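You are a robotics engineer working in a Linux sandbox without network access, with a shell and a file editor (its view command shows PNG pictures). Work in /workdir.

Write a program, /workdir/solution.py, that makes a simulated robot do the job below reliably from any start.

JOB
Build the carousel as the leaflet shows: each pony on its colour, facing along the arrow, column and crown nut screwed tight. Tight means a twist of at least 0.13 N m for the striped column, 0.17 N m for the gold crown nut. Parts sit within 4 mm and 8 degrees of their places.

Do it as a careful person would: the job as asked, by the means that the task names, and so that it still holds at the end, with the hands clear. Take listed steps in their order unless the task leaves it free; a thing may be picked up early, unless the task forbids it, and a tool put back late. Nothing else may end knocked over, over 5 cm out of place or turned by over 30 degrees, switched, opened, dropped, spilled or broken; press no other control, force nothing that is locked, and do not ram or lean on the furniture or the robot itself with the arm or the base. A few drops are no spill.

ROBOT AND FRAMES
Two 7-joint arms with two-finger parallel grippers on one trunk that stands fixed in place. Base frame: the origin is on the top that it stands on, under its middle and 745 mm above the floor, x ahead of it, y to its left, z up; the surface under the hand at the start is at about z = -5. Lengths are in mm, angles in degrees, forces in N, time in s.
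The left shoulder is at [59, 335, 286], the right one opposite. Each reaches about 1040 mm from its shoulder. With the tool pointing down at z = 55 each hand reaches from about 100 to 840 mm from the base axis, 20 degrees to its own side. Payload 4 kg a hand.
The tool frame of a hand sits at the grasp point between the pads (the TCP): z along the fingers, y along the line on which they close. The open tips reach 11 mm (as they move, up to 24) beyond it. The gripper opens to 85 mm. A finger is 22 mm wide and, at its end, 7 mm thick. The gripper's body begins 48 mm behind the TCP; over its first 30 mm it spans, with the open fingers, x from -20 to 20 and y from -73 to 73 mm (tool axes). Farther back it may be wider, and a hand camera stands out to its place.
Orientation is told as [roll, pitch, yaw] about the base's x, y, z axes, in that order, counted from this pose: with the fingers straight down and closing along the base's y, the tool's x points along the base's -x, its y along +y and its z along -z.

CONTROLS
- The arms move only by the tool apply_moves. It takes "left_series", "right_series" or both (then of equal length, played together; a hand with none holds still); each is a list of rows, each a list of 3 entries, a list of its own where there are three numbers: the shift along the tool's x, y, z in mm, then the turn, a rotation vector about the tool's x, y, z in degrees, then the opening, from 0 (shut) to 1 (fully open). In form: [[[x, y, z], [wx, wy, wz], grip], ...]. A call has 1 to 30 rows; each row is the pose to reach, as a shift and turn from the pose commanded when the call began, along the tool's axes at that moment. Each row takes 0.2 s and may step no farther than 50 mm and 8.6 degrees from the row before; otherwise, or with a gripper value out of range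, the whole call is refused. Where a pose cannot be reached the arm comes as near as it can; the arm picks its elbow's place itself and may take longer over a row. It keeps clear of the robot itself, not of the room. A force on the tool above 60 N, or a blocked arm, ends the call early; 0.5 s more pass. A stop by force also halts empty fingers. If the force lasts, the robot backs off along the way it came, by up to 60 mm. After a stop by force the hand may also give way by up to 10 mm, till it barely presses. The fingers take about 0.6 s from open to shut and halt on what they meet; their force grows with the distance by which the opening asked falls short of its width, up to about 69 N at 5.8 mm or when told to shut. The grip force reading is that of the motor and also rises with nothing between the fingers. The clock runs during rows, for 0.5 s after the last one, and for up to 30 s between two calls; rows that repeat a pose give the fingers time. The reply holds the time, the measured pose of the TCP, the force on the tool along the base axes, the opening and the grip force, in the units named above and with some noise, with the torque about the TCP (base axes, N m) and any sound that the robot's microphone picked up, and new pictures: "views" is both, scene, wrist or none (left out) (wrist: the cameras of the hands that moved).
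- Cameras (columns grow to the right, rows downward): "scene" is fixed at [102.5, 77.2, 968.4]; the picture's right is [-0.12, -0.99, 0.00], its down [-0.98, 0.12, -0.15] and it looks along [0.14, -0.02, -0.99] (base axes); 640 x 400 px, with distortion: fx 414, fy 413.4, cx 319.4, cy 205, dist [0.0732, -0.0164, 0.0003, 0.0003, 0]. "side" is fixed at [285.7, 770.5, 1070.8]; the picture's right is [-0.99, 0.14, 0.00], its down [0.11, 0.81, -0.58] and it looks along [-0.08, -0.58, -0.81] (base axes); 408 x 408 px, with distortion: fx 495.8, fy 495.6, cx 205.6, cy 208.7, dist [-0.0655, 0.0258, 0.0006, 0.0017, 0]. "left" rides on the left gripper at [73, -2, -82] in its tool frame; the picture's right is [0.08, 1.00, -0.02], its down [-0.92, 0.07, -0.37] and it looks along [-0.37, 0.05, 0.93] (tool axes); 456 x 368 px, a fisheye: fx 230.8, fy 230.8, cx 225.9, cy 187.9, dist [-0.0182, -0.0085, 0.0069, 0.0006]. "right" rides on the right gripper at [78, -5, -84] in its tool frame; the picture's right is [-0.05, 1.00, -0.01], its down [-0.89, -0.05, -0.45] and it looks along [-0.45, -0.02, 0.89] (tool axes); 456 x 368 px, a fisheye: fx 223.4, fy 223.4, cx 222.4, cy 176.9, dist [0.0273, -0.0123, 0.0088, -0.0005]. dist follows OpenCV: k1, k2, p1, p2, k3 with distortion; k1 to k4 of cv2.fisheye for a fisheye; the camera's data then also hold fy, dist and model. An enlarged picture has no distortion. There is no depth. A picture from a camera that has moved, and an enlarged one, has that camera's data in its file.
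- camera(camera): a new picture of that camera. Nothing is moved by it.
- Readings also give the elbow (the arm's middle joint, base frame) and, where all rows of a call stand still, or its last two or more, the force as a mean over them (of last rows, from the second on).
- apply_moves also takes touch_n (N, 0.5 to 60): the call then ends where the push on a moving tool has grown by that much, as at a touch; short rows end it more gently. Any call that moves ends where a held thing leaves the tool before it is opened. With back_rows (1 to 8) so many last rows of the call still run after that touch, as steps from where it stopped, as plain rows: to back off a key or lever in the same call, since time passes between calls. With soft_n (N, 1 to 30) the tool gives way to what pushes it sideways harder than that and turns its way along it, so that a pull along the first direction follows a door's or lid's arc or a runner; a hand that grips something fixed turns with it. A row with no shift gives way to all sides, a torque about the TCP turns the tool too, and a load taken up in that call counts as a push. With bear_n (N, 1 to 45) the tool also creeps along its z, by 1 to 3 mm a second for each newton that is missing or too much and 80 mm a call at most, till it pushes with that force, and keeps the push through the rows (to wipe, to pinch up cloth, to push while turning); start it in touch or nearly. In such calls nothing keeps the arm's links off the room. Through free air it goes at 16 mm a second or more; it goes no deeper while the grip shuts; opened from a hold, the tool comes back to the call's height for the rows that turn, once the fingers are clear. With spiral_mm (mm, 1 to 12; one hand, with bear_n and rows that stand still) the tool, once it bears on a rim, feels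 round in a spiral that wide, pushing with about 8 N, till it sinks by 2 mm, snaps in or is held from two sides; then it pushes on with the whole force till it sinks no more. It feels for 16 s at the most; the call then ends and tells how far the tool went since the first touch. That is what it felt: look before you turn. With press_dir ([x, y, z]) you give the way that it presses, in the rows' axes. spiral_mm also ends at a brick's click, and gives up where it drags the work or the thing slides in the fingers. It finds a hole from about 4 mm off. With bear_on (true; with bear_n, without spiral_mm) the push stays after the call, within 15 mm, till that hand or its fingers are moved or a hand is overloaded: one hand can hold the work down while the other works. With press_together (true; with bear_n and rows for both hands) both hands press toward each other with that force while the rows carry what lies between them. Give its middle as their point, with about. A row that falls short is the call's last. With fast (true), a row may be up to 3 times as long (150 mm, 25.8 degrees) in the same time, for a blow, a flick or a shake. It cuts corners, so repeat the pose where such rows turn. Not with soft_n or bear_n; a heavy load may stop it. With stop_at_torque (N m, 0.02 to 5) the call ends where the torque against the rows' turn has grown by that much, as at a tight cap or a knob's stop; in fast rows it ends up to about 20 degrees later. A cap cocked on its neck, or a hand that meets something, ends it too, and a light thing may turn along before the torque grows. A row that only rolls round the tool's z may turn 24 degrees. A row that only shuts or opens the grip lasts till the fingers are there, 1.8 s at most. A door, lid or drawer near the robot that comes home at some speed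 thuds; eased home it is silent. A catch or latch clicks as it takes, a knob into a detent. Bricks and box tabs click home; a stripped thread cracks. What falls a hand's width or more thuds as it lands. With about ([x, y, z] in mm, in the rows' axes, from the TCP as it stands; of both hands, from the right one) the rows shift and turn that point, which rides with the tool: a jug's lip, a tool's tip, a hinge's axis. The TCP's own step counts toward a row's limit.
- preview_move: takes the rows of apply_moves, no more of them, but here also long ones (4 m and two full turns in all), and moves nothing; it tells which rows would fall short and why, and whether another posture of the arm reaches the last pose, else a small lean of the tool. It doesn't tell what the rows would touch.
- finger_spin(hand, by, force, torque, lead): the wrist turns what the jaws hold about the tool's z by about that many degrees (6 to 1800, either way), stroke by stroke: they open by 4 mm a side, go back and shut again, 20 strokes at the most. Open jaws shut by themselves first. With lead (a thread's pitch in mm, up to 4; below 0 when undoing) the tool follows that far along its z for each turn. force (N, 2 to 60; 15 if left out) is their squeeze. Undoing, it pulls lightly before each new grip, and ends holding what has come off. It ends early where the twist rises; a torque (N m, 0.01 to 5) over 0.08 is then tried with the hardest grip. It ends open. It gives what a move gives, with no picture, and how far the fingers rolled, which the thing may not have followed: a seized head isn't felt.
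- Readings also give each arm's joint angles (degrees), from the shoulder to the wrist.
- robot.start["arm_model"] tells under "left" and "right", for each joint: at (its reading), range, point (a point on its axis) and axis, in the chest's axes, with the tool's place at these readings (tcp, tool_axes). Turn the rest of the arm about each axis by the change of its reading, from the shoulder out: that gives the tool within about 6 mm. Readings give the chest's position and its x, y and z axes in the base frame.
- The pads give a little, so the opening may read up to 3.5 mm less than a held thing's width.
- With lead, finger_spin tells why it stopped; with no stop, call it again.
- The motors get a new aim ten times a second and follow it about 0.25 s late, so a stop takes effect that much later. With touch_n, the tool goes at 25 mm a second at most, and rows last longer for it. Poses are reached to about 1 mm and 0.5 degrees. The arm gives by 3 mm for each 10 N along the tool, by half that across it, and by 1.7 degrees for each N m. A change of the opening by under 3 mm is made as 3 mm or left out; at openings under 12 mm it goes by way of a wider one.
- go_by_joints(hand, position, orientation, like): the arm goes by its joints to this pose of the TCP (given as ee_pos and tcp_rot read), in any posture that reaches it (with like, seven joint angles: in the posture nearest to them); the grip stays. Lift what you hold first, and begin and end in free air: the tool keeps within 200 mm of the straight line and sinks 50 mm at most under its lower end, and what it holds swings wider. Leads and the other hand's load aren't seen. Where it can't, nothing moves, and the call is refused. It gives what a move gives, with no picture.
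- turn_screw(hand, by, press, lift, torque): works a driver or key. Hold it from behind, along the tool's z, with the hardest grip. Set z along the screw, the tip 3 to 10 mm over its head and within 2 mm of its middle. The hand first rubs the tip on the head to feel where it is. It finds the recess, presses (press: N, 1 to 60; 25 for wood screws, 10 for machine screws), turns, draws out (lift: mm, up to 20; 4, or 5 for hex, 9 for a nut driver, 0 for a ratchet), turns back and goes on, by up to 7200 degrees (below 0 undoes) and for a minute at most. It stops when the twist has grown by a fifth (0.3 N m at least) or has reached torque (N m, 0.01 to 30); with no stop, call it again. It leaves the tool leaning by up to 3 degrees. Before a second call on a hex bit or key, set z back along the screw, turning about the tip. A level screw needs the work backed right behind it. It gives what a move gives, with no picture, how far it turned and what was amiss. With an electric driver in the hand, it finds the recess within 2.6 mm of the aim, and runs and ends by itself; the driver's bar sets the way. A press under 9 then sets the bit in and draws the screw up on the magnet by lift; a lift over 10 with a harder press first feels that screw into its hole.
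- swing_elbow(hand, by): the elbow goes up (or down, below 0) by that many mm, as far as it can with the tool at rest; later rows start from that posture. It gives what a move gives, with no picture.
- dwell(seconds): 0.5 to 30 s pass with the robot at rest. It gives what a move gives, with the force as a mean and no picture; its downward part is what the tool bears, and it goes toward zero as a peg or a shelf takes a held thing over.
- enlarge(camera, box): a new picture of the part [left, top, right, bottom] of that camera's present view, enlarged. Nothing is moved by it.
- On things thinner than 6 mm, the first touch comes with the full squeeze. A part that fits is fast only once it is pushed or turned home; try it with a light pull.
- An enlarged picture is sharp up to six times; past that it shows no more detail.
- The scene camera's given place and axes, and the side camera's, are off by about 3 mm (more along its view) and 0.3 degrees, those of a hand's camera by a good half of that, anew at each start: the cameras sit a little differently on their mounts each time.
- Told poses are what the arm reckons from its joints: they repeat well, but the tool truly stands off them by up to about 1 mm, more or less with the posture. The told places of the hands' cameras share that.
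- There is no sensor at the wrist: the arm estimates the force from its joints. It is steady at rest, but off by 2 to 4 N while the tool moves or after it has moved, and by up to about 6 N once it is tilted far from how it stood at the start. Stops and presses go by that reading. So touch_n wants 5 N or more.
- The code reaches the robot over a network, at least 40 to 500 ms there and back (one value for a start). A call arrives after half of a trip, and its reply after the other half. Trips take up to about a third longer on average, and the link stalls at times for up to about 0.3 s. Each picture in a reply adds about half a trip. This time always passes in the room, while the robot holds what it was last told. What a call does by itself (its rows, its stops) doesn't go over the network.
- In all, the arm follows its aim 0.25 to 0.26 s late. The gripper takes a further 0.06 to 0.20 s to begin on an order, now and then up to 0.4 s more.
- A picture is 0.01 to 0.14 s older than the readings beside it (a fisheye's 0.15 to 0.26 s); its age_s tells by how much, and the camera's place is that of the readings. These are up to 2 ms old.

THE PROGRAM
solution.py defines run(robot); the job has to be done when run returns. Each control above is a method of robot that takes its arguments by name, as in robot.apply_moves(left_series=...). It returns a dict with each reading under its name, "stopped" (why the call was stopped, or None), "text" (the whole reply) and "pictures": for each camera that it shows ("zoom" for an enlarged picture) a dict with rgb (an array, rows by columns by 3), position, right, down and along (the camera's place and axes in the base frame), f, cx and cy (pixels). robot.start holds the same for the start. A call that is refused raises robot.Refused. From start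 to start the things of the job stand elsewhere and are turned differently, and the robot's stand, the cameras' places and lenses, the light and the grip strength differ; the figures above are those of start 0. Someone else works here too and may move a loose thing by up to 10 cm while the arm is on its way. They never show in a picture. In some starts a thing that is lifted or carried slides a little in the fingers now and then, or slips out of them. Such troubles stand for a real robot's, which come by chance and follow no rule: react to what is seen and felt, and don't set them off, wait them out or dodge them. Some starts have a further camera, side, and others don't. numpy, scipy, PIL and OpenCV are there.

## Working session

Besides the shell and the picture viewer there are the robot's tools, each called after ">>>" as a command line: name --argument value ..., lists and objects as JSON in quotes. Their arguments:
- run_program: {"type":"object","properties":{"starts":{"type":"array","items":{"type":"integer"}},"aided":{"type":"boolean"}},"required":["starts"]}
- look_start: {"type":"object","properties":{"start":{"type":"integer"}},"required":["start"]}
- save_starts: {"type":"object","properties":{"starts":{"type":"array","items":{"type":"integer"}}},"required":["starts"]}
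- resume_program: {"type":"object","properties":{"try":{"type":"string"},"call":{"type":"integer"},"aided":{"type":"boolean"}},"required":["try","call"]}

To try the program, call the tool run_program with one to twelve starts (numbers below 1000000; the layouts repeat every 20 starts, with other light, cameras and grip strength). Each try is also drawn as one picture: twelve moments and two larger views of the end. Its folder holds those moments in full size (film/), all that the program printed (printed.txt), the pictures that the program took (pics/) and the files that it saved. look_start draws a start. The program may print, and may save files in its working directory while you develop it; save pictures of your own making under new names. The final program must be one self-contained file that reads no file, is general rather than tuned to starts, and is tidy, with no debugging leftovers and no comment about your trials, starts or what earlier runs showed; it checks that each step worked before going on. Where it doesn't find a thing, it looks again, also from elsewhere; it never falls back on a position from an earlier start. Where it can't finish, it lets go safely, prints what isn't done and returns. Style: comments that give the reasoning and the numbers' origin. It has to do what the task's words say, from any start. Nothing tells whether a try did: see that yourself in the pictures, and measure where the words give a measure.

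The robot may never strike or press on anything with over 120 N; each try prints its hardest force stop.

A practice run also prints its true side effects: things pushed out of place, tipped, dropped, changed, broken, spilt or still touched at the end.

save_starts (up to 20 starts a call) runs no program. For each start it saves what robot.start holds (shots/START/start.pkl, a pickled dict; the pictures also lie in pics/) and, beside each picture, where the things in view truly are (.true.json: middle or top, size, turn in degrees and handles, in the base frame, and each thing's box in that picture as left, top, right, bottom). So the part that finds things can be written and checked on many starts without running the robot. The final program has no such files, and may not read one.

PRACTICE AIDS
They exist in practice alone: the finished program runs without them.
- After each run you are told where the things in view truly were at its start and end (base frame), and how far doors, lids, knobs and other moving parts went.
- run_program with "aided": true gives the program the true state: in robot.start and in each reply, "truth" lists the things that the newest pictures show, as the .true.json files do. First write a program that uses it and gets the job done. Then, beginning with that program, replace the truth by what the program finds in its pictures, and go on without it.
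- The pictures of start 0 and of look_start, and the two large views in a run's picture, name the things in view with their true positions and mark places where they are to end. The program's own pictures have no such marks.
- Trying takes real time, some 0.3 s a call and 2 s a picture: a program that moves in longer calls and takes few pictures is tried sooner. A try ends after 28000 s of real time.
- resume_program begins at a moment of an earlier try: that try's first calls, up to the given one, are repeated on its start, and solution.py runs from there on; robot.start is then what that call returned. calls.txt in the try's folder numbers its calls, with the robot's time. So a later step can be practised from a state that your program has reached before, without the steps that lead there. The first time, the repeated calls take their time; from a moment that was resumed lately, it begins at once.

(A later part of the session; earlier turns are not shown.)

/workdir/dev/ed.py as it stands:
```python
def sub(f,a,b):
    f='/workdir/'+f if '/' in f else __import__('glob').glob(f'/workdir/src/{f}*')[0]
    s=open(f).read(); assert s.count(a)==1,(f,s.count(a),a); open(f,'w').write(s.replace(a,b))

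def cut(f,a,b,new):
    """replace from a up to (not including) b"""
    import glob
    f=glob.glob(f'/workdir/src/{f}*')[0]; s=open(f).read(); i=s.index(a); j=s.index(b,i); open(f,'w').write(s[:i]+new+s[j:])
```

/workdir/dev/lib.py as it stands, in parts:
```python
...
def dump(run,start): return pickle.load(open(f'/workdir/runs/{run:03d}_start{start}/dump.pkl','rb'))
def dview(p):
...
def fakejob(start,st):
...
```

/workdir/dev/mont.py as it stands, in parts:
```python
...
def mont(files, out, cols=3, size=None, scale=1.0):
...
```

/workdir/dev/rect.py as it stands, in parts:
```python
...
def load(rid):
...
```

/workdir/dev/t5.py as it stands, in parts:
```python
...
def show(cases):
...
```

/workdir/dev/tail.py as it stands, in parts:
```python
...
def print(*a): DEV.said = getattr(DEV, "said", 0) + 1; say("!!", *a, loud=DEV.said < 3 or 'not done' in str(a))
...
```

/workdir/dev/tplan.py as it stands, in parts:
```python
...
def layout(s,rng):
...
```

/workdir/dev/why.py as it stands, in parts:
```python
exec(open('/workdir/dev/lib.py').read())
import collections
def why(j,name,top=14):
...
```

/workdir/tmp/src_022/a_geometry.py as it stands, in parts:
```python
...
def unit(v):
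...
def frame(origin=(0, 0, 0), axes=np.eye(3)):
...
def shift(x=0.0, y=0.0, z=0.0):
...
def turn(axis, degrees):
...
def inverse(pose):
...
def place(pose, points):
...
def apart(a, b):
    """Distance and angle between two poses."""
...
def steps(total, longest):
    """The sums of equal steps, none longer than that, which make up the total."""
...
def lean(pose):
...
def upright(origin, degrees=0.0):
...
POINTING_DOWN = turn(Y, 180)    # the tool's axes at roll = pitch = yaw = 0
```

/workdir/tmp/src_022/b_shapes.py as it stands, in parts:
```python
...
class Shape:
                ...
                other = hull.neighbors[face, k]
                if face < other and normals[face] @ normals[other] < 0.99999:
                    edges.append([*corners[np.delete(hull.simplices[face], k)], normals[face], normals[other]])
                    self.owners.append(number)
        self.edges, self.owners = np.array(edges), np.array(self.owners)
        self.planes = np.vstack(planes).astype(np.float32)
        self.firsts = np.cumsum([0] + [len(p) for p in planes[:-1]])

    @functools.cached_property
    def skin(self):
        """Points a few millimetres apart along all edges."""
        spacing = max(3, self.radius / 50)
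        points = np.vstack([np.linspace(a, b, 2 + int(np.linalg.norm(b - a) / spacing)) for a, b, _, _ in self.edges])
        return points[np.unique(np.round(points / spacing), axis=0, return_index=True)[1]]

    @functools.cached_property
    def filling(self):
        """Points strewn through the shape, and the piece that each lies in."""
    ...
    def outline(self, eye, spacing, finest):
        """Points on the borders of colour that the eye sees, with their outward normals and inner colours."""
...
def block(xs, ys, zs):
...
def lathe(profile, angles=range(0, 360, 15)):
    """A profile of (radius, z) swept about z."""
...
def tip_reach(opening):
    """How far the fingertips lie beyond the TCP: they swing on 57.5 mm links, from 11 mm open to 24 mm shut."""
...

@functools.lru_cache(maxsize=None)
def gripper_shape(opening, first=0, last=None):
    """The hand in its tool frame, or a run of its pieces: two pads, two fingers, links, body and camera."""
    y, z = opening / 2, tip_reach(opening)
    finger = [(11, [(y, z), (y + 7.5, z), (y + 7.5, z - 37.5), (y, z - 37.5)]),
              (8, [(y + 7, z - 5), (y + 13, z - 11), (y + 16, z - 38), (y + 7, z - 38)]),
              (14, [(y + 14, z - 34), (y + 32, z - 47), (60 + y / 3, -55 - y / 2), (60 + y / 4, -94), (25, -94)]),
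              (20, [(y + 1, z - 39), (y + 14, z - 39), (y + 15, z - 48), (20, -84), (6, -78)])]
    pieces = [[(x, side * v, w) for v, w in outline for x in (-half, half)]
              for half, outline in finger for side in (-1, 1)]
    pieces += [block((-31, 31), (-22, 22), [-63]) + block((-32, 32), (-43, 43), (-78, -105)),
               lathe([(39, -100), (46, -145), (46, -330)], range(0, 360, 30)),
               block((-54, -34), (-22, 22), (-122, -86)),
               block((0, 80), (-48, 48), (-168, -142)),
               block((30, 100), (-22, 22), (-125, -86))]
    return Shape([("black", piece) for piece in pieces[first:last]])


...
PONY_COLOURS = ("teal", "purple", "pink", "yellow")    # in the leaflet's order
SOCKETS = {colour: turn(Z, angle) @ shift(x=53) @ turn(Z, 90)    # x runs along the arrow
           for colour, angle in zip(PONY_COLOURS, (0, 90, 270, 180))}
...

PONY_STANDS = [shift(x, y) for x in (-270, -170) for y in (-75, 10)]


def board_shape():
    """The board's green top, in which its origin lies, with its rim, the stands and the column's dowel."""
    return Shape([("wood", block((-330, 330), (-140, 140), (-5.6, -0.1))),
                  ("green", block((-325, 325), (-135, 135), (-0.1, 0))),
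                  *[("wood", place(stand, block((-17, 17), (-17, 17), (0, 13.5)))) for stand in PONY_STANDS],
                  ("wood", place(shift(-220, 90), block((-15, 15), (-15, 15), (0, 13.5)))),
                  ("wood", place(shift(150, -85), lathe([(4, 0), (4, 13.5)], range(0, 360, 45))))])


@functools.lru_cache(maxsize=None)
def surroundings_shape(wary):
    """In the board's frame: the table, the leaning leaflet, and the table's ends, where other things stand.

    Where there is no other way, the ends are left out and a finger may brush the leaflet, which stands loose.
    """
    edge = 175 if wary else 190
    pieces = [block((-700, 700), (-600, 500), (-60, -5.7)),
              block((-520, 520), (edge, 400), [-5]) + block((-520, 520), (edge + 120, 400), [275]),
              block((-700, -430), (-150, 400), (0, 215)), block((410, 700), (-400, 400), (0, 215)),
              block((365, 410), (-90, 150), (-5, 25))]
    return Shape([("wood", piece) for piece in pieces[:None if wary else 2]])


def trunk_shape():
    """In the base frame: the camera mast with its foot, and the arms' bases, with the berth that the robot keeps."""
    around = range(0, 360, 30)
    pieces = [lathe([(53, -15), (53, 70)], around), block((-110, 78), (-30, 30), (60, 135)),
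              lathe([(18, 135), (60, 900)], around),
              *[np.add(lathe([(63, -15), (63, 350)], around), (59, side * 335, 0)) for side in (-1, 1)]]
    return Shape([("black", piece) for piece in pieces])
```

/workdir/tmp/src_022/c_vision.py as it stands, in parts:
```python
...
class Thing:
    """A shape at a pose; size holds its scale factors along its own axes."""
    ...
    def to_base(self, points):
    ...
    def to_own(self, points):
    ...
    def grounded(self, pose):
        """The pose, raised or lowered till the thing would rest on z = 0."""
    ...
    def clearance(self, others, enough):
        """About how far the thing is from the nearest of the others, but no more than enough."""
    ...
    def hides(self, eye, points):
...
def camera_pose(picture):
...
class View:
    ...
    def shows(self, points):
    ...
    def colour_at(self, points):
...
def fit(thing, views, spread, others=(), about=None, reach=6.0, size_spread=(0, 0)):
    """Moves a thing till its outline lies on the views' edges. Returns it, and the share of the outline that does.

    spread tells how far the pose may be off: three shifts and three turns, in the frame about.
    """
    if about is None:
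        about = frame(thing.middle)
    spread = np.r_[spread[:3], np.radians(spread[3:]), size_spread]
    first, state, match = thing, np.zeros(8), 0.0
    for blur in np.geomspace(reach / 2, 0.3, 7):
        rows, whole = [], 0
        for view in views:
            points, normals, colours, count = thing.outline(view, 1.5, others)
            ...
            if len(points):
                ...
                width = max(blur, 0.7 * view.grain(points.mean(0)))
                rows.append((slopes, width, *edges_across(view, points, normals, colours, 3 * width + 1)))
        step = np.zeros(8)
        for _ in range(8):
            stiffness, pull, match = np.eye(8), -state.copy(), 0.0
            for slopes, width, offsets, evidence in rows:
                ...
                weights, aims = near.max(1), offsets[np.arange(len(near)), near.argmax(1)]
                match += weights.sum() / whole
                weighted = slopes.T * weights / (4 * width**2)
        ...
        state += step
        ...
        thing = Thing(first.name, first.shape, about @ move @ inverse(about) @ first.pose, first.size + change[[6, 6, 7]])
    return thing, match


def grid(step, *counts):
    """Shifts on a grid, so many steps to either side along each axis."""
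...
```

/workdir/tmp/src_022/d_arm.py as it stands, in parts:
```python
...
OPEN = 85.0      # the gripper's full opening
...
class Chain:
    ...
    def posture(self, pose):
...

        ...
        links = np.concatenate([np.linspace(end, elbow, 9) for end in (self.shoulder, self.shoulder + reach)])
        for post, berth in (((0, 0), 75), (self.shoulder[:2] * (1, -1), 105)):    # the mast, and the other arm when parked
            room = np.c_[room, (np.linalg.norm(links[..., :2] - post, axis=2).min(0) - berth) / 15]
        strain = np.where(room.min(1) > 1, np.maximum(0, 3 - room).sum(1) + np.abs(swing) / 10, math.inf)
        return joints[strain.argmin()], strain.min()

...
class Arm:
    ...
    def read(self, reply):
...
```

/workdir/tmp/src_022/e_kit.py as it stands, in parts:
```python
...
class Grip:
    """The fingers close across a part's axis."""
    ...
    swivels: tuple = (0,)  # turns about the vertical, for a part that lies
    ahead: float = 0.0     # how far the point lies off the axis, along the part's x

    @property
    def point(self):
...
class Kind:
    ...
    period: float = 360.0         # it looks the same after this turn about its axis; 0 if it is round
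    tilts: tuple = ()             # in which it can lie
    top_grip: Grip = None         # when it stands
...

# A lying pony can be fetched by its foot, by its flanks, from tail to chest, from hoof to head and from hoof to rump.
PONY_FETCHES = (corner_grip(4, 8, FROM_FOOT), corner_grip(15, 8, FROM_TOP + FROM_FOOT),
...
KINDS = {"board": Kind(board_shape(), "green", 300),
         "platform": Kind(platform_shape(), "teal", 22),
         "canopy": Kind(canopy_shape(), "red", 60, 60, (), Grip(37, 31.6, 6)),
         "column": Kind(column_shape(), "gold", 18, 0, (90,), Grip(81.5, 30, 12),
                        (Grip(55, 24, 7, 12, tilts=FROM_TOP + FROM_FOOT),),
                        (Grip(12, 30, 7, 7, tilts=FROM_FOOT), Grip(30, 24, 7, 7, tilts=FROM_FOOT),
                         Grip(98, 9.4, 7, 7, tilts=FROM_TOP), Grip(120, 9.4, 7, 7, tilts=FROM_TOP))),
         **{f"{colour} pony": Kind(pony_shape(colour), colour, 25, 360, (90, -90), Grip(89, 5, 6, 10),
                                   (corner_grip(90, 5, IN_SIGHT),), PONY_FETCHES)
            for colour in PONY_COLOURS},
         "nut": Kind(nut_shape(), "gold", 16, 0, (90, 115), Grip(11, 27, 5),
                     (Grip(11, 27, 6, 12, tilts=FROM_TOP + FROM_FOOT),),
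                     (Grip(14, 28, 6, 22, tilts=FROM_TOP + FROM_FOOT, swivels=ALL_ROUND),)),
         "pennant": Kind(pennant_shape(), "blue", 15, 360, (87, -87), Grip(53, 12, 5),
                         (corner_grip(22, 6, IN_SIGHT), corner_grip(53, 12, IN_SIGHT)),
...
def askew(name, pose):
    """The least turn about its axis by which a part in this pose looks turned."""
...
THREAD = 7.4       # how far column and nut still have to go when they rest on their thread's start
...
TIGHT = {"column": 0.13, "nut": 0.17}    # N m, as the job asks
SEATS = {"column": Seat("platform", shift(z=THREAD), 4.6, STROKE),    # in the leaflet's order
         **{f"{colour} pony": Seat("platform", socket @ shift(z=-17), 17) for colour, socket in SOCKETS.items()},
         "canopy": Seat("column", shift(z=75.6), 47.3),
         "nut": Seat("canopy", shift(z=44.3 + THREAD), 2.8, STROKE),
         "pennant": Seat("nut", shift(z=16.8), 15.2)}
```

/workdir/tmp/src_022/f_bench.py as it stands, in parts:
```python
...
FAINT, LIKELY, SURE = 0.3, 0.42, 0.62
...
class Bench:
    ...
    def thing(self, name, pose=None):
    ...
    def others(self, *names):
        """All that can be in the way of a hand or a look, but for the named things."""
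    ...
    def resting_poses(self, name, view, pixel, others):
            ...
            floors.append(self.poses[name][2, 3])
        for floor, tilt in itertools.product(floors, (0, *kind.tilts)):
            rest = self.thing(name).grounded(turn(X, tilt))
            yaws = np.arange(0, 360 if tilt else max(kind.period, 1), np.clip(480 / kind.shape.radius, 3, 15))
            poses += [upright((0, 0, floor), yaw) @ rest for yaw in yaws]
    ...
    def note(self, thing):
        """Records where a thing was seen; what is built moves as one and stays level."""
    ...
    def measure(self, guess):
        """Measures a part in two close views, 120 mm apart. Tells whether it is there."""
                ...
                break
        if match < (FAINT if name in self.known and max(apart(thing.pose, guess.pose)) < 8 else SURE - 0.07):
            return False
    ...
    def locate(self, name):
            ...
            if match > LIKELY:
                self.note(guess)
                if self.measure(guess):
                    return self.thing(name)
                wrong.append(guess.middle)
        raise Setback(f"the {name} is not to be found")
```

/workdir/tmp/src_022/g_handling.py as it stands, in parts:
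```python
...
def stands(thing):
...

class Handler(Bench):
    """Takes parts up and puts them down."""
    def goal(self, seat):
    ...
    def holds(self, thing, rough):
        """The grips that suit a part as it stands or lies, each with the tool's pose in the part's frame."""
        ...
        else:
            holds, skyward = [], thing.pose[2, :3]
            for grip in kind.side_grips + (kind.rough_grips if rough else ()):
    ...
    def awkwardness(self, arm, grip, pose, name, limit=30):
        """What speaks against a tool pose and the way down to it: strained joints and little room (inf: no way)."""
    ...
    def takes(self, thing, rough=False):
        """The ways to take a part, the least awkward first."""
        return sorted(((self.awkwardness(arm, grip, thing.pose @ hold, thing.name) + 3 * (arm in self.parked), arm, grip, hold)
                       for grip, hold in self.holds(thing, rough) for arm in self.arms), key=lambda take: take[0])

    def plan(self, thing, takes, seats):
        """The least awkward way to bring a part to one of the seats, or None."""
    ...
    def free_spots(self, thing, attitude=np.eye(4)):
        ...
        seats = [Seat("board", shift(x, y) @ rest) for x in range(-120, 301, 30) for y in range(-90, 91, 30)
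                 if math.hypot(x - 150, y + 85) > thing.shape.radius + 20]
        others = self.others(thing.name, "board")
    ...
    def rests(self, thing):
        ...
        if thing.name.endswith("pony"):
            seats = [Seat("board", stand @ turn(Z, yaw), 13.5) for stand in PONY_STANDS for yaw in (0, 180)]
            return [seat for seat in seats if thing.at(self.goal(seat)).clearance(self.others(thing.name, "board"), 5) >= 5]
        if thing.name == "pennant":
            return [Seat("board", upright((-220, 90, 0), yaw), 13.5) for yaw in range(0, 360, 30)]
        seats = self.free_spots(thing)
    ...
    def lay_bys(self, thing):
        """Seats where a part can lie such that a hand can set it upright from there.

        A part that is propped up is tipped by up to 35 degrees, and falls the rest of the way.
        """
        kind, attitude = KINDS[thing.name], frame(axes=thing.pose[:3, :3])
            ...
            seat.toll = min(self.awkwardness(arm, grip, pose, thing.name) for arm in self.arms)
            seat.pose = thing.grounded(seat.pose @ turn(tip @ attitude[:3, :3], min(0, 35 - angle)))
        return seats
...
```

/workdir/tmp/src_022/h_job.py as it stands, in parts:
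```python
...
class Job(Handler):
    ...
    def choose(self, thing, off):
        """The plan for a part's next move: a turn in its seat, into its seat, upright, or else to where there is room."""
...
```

```bash
cd /workdir; cat > tmp/e1.py <<'E'
import sys; sys.path.insert(0,'/workdir/dev')
from ed import sub,cut
# wall, wrist, mast
sub('b_','lathe([(39, -100), (46, -145), (46, -330)], range(0, 360, 30)),','lathe([(39, -100), (46, -145), (46, -270)], range(0, 360, 30)),\n               lathe([(46, -240), (62, -280), (62, -340), (46, -360)], range(0, 360, 30)),')
sub('b_','two pads, two fingers, links, body and camera','two pads, two fingers, links, body, wrist and camera')
sub('b_','the table, the leaning leaflet, and the table','the table, the wall, the leaning leaflet, and the table')
sub('b_','''(-60, -5.7)),
''','''(-60, -5.7)), block((-700, 700), (400, 500), (0, 800)),
''')
sub('b_','pieces[:None if wary else 2]','pieces[:None if wary else 3]')
sub('b_','''def trunk_shape():''','''MAST_SLOPE = 0.19    # the camera mast leans backwards


def trunk_shape():''')
sub('b_','''              lathe([(18, 135), (60, 900)], around),''','''              [(x + 10 - MAST_SLOPE * z, y, z) for x, y, z in lathe([(30, 135), (45, 900)], around)],''')
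cut('d_','        for post, berth in (((0, 0), 75)','        strain = ','''        mast = np.hypot(np.maximum(0, links[..., 0] + MAST_SLOPE * links[..., 2]), links[..., 1])    # pass in front of it
        other_arm = np.linalg.norm(links[..., :2] - self.shoulder[:2] * (1, -1), axis=2)
        room = np.c_[room, (np.minimum(mast, other_arm).min(0) - 105) / 15]
''')
# match needs every main colour
sub('c_','''        rows, whole = [], 0
''','''        rows, whole, names = [], 0, []
''')
sub('c_','''3 * width + 1)))
''','''3 * width + 1)))
                names.extend(colours)
''')
sub('c_','stiffness, pull, match = np.eye(8), -state.copy(), 0.0','stiffness, pull, found = np.eye(8), -state.copy(), []')
sub('c_','match += weights.sum() / whole','found.extend(weights)')
sub('c_','first, state, match = thing, np.zeros(8), 0.0','first, state = thing, np.zeros(8)')
sub('c_','''    return thing, match


def grid''','''    # A look-alike, such as a printed line, may suit one colour well, so each main colour has to show.
    found, kinds = np.array(found), [np.array(names) == name for name in set(names)]
    return thing, min([found.sum() / max(whole, 1)] + [3 * found[kind].mean() for kind in kinds if kind.mean() > 0.25])


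def grid''')
# resting attitudes
sub('e_','tilts: tuple = ()             # in which it can lie','lies: tuple = ()              # attitudes in which it can lie')
sub('e_','"gold", 18, 0, (90,),','"gold", 18, 0, (turn(X, 90),),')
sub('e_','colour, 25, 360, (90, -90),','colour, 25, 360, PONY_LIES,')
sub('e_','"gold", 16, 0, (90, 115),','"gold", 16, 0, (turn(X, 90), turn(X, 115)),')
sub('e_','"blue", 15, 360, (87, -87),','"blue", 15, 360, (turn(X, 87), turn(X, -87)),')
sub('e_','''# A lying pony can be fetched''','''# A pony lies on a flank, or balances on one of the four long edges of its outline.
PONY_LIES = (turn(X, 90), turn(X, -90), *[turn(Y, pitch) for pitch in (80, 135, -71, -122)])
# It can be fetched''')
sub('f_','''        for floor, tilt in itertools.product(floors, (0, *kind.tilts)):
            rest = self.thing(name).grounded(turn(X, tilt))
            yaws = np.arange(0, 360 if tilt else''','''        for floor, attitude in itertools.product(floors, (np.eye(4), *kind.lies)):
            rest = self.thing(name).grounded(attitude)
            yaws = np.arange(0, 360 if lean(rest) else''')
sub('f_','''        if match < (FAINT if name in self.known and max(apart(thing.pose, guess.pose)) < 8 else SURE - 0.07):''',
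'''        off = inverse(guess.pose) @ thing.pose
        stayed = name in self.known and max(np.linalg.norm(off[:3, 3]), lean(off), abs(askew(name, off))) < 8
        if match < (FAINT if stayed else SURE - 0.07):''')
sub('f_','''                self.note(guess)
                if self.measure(guess):
                    return self.thing(name)
                wrong.append(guess.middle)''','''                poses = dict(self.poses)
                self.note(guess)
                with contextlib.suppress(Setback):
                    if self.measure(guess):
                        return self.thing(name)
                self.poses = poses
                wrong.append(guess.middle)''')
E
python3 tmp/e1.py
cat > dev/tdrop2.py <<'E'
# tdrop2.py SEED name reps [sigma] : settled poses near the part's own place (or on its way); is there a plan chain?
__name__='x'
exec(open('/workdir/dev/tplan.py').read())
exec(open('/workdir/dev/why.py').read().split('\n',1)[1])
from scipy.optimize import minimize
def floor_of(j,P):
    b=j.thing('board'); q=b.to_own(P); h=np.where((abs(q[:,0])<330)&(abs(q[:,1])<140),0,-5.7)
    for x,y,r in [(*s[:2,3],17) for s in PONY_STANDS]+[(-220,90,15),(150,-85,4)]: h=np.where((abs(q[:,0]-x)<r)&(abs(q[:,1]-y)<r),13.5,h)
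    h=np.where(np.linalg.norm(j.thing('platform').to_own(P)[:,:2],axis=1)<80,22,h)
    return b.pose[2,3]+h*j.size[2]
def settle(j,name,c,R):
    th=j.thing(name,np.eye(4)); com=th.shape.filling[0].mean(0)*j.size; S=th.shape.skin*j.size-com
    def pose(t):
        A=frame(axes=Rotation.from_rotvec([t[0],t[1],0],degrees=True).as_matrix())@R; P=place(A,S)+[c[0],c[1],0]
        z=(floor_of(j,P)-P[:,2]).max(); return z,frame((c[0],c[1],z))@A@frame(-com)
    r=minimize(lambda t:pose(t)[0],[0,0],method='Nelder-Mead',options=dict(initial_simplex=[[0,0],[2,0],[0,2]],maxfev=80))
    return pose(r.x)[1]
def cases(seed,name,reps,sigma):
    rng=np.random.default_rng(seed); n=0
    while n<reps:
        s=rng.integers(20); j=layout(s,rng)
        nm=rng.choice(PONY_COLOURS)+' pony' if name=='pony' else name
        for m in SEATS:
            if m==nm: break
            j.poses[m]=j.goal(SEATS[m])@shift(z=-THREAD*(m in TIGHT)); j.built.append(m)
        b=j.thing('board'); a=b.to_own(j.thing(nm).middle) if name!='pennant' else np.array([-220,90,0])
        c=b.to_base(a+max(0,rng.uniform(-2,1))*(np.array([0,-20,0])-a)+rng.normal(0,sigma,3)); L=KINDS[nm].lies
        P=settle(j,nm,c,turn(Z,rng.uniform(0,360))@L[rng.integers(min(2,len(L))) if rng.uniform()<.8 else rng.integers(len(L))])
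        if j.thing(nm,shift(z=1)@P).clearance(j.others(nm),1)<0: continue
        n+=1; j.poses[nm]=P; yield s,j,nm
if len(sys.argv)>3 and 'tdrop2' in sys.argv[0]:
  bad=0; steps=[]; t0=time.time(); used=collections.Counter(); B=[]
  for s,j,name in cases(int(sys.argv[1]),sys.argv[2],int(sys.argv[3]),float(sys.argv[4])):
    k=0
    while True:
        th=j.thing(name); p=j.choose(th,inverse(j.goal(SEATS[name]))@th.pose)
        if p is None and j.wary: j.wary=False; continue
        if p is None or k>4:
            bad+=1; print('layout',s,name,'step',k,'up',th.pose[2,:3],'takes',sum(t[0]<99 for t in j.takes(th,True)),end=' '); why(j,name,0); B.append((s,dict(poses=j.poses,size=j.size,built=j.built),name)); break
        j.poses[name]=j.goal(p.seat); k+=1; used[p.grip.height]+=1
        if not stands(j.thing(name)): j.poses[name]=settle(j,name,j.thing(name).middle,frame(axes=j.poses[name][:3,:3]))
        if p.seat.base!='board': steps.append(k); break
  print(sys.argv[2],'bad',bad,np.bincount(steps),dict(used),f'{time.time()-t0:.0f}s'); pickle.dump(B,open(f'/workdir/tmp/bad_{sys.argv[2]}_{sys.argv[1]}.pkl','wb'))
E
(python3 dev/tdrop2.py 1 pony 50 35 > tmp/o1.txt 2>&1 &  python3 dev/tdrop2.py 1 pennant 70 65 > tmp/o2.txt 2>&1; wait); cut -c1-200 tmp/o1.txt tmp/o2.txt | tr -s ' ' | tr -d '\n' | sed 's/layout/\nlayout/g'
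```

```text
layout 8 purple pony step 0 up [ 0.65 -0.76 0.03] takes 0 ends on board [[-97. -74. 18.] [-85. 30. 21.] [-69. -36. 37.]] world [286. 89. 21.]
layout 11 yellow pony step 0 up [-0. 1. 0.03] takes 0 ends on board [[ 24. -40. 26.] [ -52. -109. 29.] [ 14. -90. 27.]] world [212. 96. 25.]
layout 8 pink pony step 0 up [ 0.41 0.91 -0.02] takes 34 ends on board [[-238. -17. 14.] [-329. -70. 13.] [-261. -62. 25.]] world [220. 265. 15.]
layout 0 teal pony step 0 up [0. 1. 0.] takes 0 ends on board [[-207. -67. 19.] [-141. 5. 19.] [-203. -18. 19.]] world [251. 243. 19.]
layout 15 pink pony step 5 up [-0. -1. 0.03] takes 54 ends on board [[ -58. 89. 4.] [-162. 84. 7.] [-101. 117. 5.]] world [423. 112. 2.]pony bad 5 [ 0 0 16 26 2 1] {90: 45, 89: 45, 4: 13, 10: 1, 15: 8, 47: 6, 57: 3, 54: 3, 52: 4} 124s
layout 5 pennant step 0 up [-0.21 -0.98 0.05] takes 0 ends on board [[-78. -10. 25.] [-24. 23. 28.] [-27. -13. 21.]] world [312. -22. 23.]
layout 6 pennant step 0 up [-0.21 -0.98 0.05] takes 0 ends on board [[-70. -40. 25.] [ -8. -47. 28.] [-32. -74. 21.]] world [267. 9. 24.]
layout 8 pennant step 0 up [-0.21 -0.98 0.05] takes 2 ends on board [[-150. -13. 3.] [-107. 35. 6.] [-100. 0. -1.]] world [303. 122. 3.]
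layout 11 pennant step 0 up [-0.33 0.88 -0.34] takes 14 ends on board [[-173. 6. 23.] [-116. 21. 4.] [-146. 42. 1.]] world [286. 233. 8.]
layout 7 pennant step 0 up [-0.37 -0.88 -0.3 ] takes 32 ends on board [[-226. 105. 16.] [-246. 160. -2.] [-213. 147. -7.]] world [392. 195. 6.]pennant bad 5 [ 0 49 16] {53: 41, 22: 27, 9: 6, 29.5: 3, 4: 4} 125s
```

```bash
cd /workdir; cat > tmp/t1.py <<'E'
__name__='x'
exec(open('/workdir/dev/tdrop2.py').read())
for f in ('tmp/bad_pony_1.pkl','tmp/bad_pennant_1.pkl'):
  for s,st,name in pickle.load(open(f,'rb')):
    j=fakejob(s,st); j.wary=False; j.parked=set(j.arms); th=j.thing(name); T=j.takes(th,True); L=j.lay_bys(th)
    print(s,name,[(round(t[0]),t[1].side[0],t[2].height,round(180-lean(th.pose@t[3]))) for t in T[:6] if t[0]<99],len(L),np.sort([x.toll for x in L])[:4])
    if T[0][0]<99:
        t=T[0]; print('   at seats',np.sort([j.awkwardness(t[1],t[2],j.goal(x)@t[3],name) for x in L])[:4],np.sort([j.awkwardness(t[1],t[2],shift(z=6)@j.goal(x)@t[3],name) for x in L])[:4])
E
python3 tmp/t1.py
```

```text
8 purple pony [] 72 [2.33 2.33 2.33 2.33]
11 yellow pony [] 72 [2.43 2.43 2.43 2.49]
8 pink pony [(4, 'r', 15, 1), (4, 'r', 15, 1), (4, 'r', 15, 1), (4, 'r', 15, 1), (4, 'r', 15, 14), (4, 'l', 15, 14)] 72 [2.33 2.33 2.33 2.33]
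   at seats [inf inf inf inf] [1.63 1.63 1.63 1.63]
0 teal pony [] 72 [2.33 2.33 2.33 2.33]
15 pink pony [(3, 'l', 4, 2), (3, 'r', 4, 2), (3, 'l', 4, 2), (3, 'l', 15, 2), (3, 'r', 15, 2), (3, 'l', 15, 2)] 72 [2.37 2.37 2.37 2.6 ]
   at seats [0. 0. 0. 0.] [0. 0. 0. 0.]
5 pennant [] 72 [2.33 2.33 2.33 2.33]
6 pennant [] 72 [2.33 2.33 2.33 2.33]
8 pennant [(9, 'r', 53, 42), (9, 'r', 53, 42)] 72 [2.33 2.33 2.33 2.33]
   at seats [inf inf inf inf] [2.7 2.7 2.7 2.7]
11 pennant [(3, 'r', 9, 5), (4, 'r', 9, 10), (4, 'r', 9, 10), (4, 'r', 53, 20), (5, 'r', 53, 20), (5, 'r', 53, 20)] 72 [2.42 2.42 2.42 2.42]
   at seats [inf inf inf inf] [1.7 1.7 1.7 1.7]
7 pennant [(4, 'l', 53, 17), (4, 'l', 53, 17), (4, 'r', 53, 17), (4, 'l', 9, 13), (4, 'r', 9, 13), (4, 'l', 9, 13)] 72 [2.33 2.33 2.33 2.33]
   at seats [11.76   inf   inf   inf] [2.73 2.73 2.76 2.76]
```

```bash
cd /workdir; cat > tmp/t1.py <<'E'
exec(open('/workdir/dev/lib.py').read())
ims=[]
for s in (41,47):
    V=dump(22,s)['views']
    for nm,loc in (('board',place(PONY_STANDS[1],13.5*Z)),('board',place(PONY_STANDS[2],13.5*Z)),('board',np.array([-220,90,13.5])),('platform',SOCKETS['yellow'][:3,3])):
        best=None
        for k,p in V.items():
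            st=p['state']
            if not p['side'] or nm not in st['poses'] or p['width']<80: continue
            b=Thing(nm,KINDS[nm].shape,st['poses'][nm],st['size']); C=b.to_base(loc); P=camera_pose(p); d=C-P[:3,3]
            if any(np.linalg.norm(q[:2,3]-C[:2])<40 for n,q in st['poses'].items() if 'pon' in n): continue
            sc=-unit(d)[2]-np.linalg.norm(d)/3000
            if best is None or sc>best[0]:
                v=dview(p)
                if v.shows(C+block((-9,9),(-9,9),[0])).all() and not v.hands[0].hides(v.eye,C[None])[0]: best=(sc,v,b)
        if best:
            _,v,b=best; xs,ys=np.meshgrid(np.arange(-18,18,.1),np.arange(18,-18,-.1))
            im=v.colour_at(b.to_base(loc+np.stack([xs,ys,xs*0],-1)))[:,:,::-1].clip(0,255).astype(np.uint8).copy()
            for t in range(0,360,50): cv2.line(im,(t+30,0),(t+30,8),(0,255,255)); cv2.line(im,(0,t+30),(8,t+30),(0,255,255))
            ims.append(im)
mont(ims,'/workdir/tmp/m.png',4,scale=.8)
E
python3 tmp/t1.py
```

```text
(no output)
```

View /workdir/tmp/m.png

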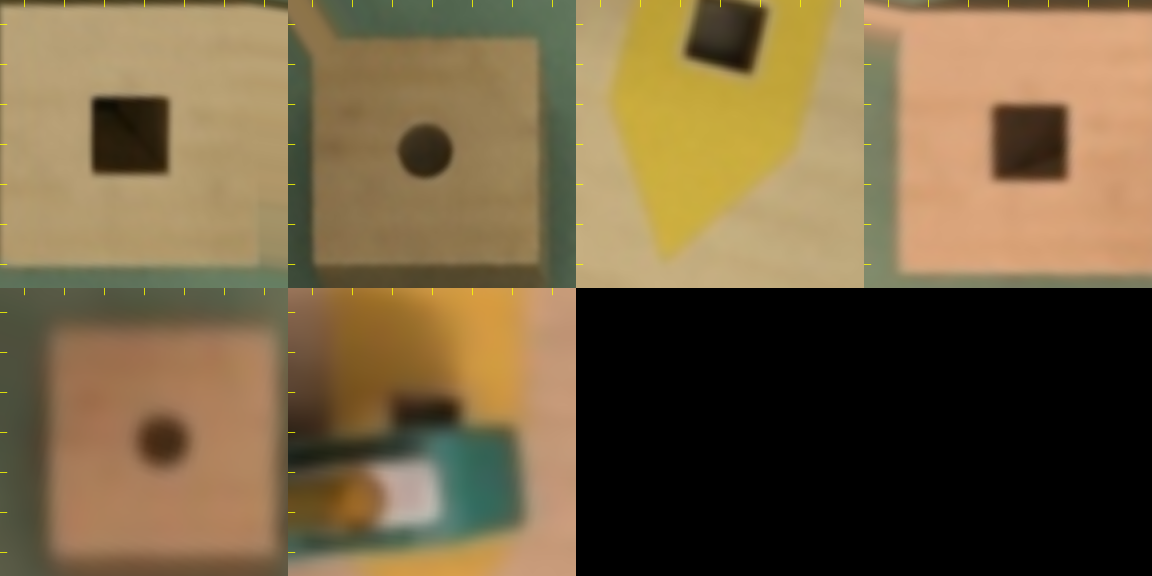

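```bash
cd /workdir; cat > tmp/e1.py <<'E'
import sys; sys.path.insert(0,'/workdir/dev')
from ed import sub,cut
cut('b_','    @functools.cached_property\n    def skin','    @functools.cached_property\n    def filling','''    def along_edges(self, spacing):
        points = np.vstack([np.linspace(a, b, 2 + int(np.linalg.norm(b - a) / spacing)) for a, b, _, _ in self.edges])
        return points[np.unique(np.round(points / spacing), axis=0, return_index=True)[1]]

    @functools.cached_property
    def skin(self):
        """Points by which collisions are found."""
        return self.along_edges(max(3, self.radius / 50))

''')
cut('b_','def board_shape','@functools.lru_cache(maxsize=None)\ndef surroundings','''def board_shape():
    """The board's green top, in which its origin lies, with its rim, the stands and the column's dowel."""
    pieces = [("wood", block((-330, 330), (-140, 140), (-5.6, -0.1))),
              ("green", block((-325, 325), (-135, 135), (-0.1, 0))),
              ("wood", place(DOWEL, lathe([(4, 0), (4, 13.5)], range(0, 360, 45)))),
              ("wood", place(PENNANT_STAND, block((-15, 15), (-15, 15), (0, 13.5)))),
              ("black", place(PENNANT_STAND, lathe([(3.5, 13.5), (3.5, 13.6)])))]
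    for stand in PONY_STANDS:
        pieces += [("wood", place(stand, block((-17, 17), (-17, 17), (0, 13.5)))),
                   ("black", place(stand, block((-4.7, 4.7), (-4.7, 4.7), (13.5, 13.6))))]
    return Shape(pieces)


''')
sub('b_','for y in (-75, 10)]\n','for y in (-75, 10)]\nPENNANT_STAND, DOWEL = shift(-220, 90), shift(150, -85)\n')
sub('g_','for stand in PONY_STANDS for yaw in (0, 180)]','for stand in PONY_STANDS for yaw in range(0, 360, 90)]')
sub('g_','upright((-220, 90, 0), yaw), 13.5)','PENNANT_STAND @ turn(Z, yaw), 13.5)')
sub('g_','math.hypot(x - 150, y + 85)','math.dist((x, y), DOWEL[:2, 3])')
sub('g_','seat.pose = thing.grounded(seat.pose @','seat.pose = shift(z=6) @ thing.grounded(seat.pose @')
sub('g_','and falls the rest of the way.\n','and falls the rest of the way. The seats\n        leave 6 mm for fingertips that reach below the part.\n')
sub('e_','''    ahead: float = 0.0     # how far the point lies off the axis, along the part's x
''','''    ahead: float = 0.0     # how far the point lies off the axis, along the part's x
    toll: float = 0.0      # what speaks against it
''')
sub('g_','''class Handler(Bench):''','''def makeshift_holds(thing):
    """Grips from above, anywhere on a lying part where the pads meet two opposite points."""
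    cloud = thing.shape.along_edges(1)
    cells = np.unique(np.round(cloud[:, ::2] / 14), axis=0, return_inverse=True)[1].ravel()
    for cell, yaw, tilt in itertools.product(set(cells), range(0, 180, 15), (0, -25, 25)):
        pose = upright(thing.to_base(cloud[cells == cell].mean(0)), yaw) @ turn(Y, tilt) @ POINTING_DOWN
        aside = 6.2 * np.sign(tilt)    # a tilted pad takes the part with its lower corner
        x, y, z = place(inverse(pose), thing.to_base(cloud)).T
        covered = np.minimum(11 - np.abs(x - aside), 3 - z)    # by how much the pads' rim lies beyond each point
        row = np.sort(np.r_[0, y[covered > -1]])
        run = next(run for run in np.split(row, 1 + np.flatnonzero(np.diff(row) > 18)) if run[-1] >= 0)
        held = (covered > 1) & (y >= run[0]) & (y <= run[-1])    # up to the next gaps that admit a finger
        if held.any() and 4 < np.ptp(y[held]) < OPEN - 10:
            low, high = y[held].min(), y[held].max()
            a, b = (np.c_[x, z][held & (np.abs(y - side) < 0.5)] for side in (low, high))
            wedge, skew = np.ptp(run) - (high - low), np.linalg.norm(a[:, None] - b, axis=2).min() / (high - low)
            if wedge < 2 and skew < 0.3:
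                hold = inverse(thing.pose) @ pose @ shift(y=(low + high) / 2)
                ahead, _, height = hold[:3, 3] / thing.size
                grip = Grip(height, high - low, 3, 8, over=1, ahead=ahead, toll=3 + 4 * wedge + 15 * skew)
                for spin in (0, 180):
                    yield grip, hold @ shift(aside, 0, grip.bite - tip_reach(grip.width)) @ turn(Z, spin)


class Handler(Bench):''')
sub('g_','holds, skyward = [], thing.pose[2, :3]','holds, skyward = list(makeshift_holds(thing)) if rough else [], thing.pose[2, :3]')
cut('g_','        return sorted(((self.awk','    def plan(','''        takes = [(self.awkwardness(arm, grip, thing.pose @ hold, thing.name) + grip.toll + 3 * (arm in self.parked),
                  arm, grip, hold) for grip, hold in self.holds(thing, rough) for arm in self.arms]
        return sorted(takes, key=lambda take: take[0])

''')
E
python3 tmp/e1.py; sed -i 's/t\[2\].height,round/round(t[2].height),round(t[2].ahead),round(t[2].width),round/' tmp/t1.py
cat > tmp/t2.py <<'E'
__name__='x'
exec(open('/workdir/dev/tdrop2.py').read())
B=[x for f in sys.argv[1:] for x in pickle.load(open(f,'rb'))]
for r,s,n in ((22,40,'teal pony'),(22,45,'pennant'),(22,44,'purple pony')):
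    S=dump(r,s)['states']; B.append((s,S[[k for k in S if k!='start'][-1]],n))
for s,st,name in B:
    j=fakejob(s,st); j.wary=False; j.parked=set(j.arms); th=j.thing(name); t0=time.time(); T=j.takes(th,True); t1=time.time()
    p=j.choose(th,inverse(j.goal(SEATS[name]))@th.pose)
    print(s,name,len(T),f'{t1-t0:.1f} {time.time()-t1:.1f}',[(round(t[0]),t[1].side[0],round(t[2].height),round(t[2].ahead),round(t[2].width),round(180-lean(th.pose@t[3]))) for t in T[:4] if t[0]<99],p and (round(p.grip.height),p.seat.depth))
tip=turn(Y,25)@POINTING_DOWN; print('pad centre offset dir z',place(tip,[6.2,0,0]))
E
python3 tmp/t2.py tmp/bad_pony_1.pkl tmp/bad_pennant_1.pkl
```

```text
8 purple pony 692 4.4 5.0 [(6, 'r', 57, 13, 52, 0), (6, 'r', 57, 14, 52, 0), (6, 'r', 57, 15, 52, 0), (6, 'r', 57, 18, 52, 0)] (57, 0.0)
11 yellow pony 1736 5.2 5.8 [(7, 'r', 65, -2, 58, 0), (7, 'r', 65, -2, 58, 0), (8, 'r', 63, -1, 58, 0), (8, 'r', 63, -1, 58, 0)] (65, 0.0)
8 pink pony 988 3.7 4.9 [(4, 'r', 15, 0, 8, 1), (4, 'r', 15, 0, 8, 1), (4, 'r', 15, 0, 8, 1), (4, 'r', 15, 0, 8, 1)] (15, 0.0)
0 teal pony 1824 2.6 3.4 [(10, 'r', 48, 0, 55, 0), (10, 'r', 48, 0, 55, 0), (10, 'r', 47, -1, 55, 0), (10, 'r', 47, -1, 55, 0)] (48, 0.0)
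15 pink pony 1748 14.4 0.2 [(3, 'l', 4, 0, 8, 2), (3, 'r', 4, 0, 8, 2), (3, 'l', 4, 0, 8, 2), (3, 'l', 15, 0, 8, 2)] (90, 13.5)
5 pennant 592 1.3 1.9 [] None
6 pennant 608 1.3 2.0 [] None
8 pennant 572 2.2 4.1 [(9, 'r', 53, 0, 12, 42), (9, 'r', 53, 0, 12, 42), (10, 'r', 54, 0, 11, 25), (10, 'r', 54, 0, 11, 25)] (54, 0.0)
11 pennant 364 1.1 2.8 [(3, 'r', 9, 0, 6, 5), (4, 'r', 9, 0, 6, 10), (4, 'r', 9, 0, 6, 10), (4, 'r', 53, 0, 12, 20)] (9, 0.0)
7 pennant 364 1.6 4.2 [(4, 'l', 53, 0, 12, 17), (4, 'l', 53, 0, 12, 17), (4, 'r', 53, 0, 12, 17), (4, 'l', 9, 0, 6, 13)] (9, 0.0)
40 teal pony 1172 1.6 2.2 [(11, 'r', 75, -16, 56, 0), (11, 'r', 60, -7, 61, 0), (11, 'r', 60, -7, 61, 0), (12, 'r', 74, -13, 53, 0)] (60, 0.0)
45 pennant 388 2.2 3.4 [(17, 'l', 44, 12, 33, 0), (17, 'r', 44, 12, 33, 0), (17, 'r', 44, 12, 33, 0), (19, 'l', 44, 12, 33, 0)] None
44 purple pony 1304 9.4 0.1 [(3, 'r', 4, 0, 8, 3), (3, 'l', 4, 0, 8, 3), (3, 'r', 4, 0, 8, 3), (3, 'r', 15, 0, 8, 3)] (90, 13.5)
pad centre offset dir z [-5.62  0.    2.62]
```

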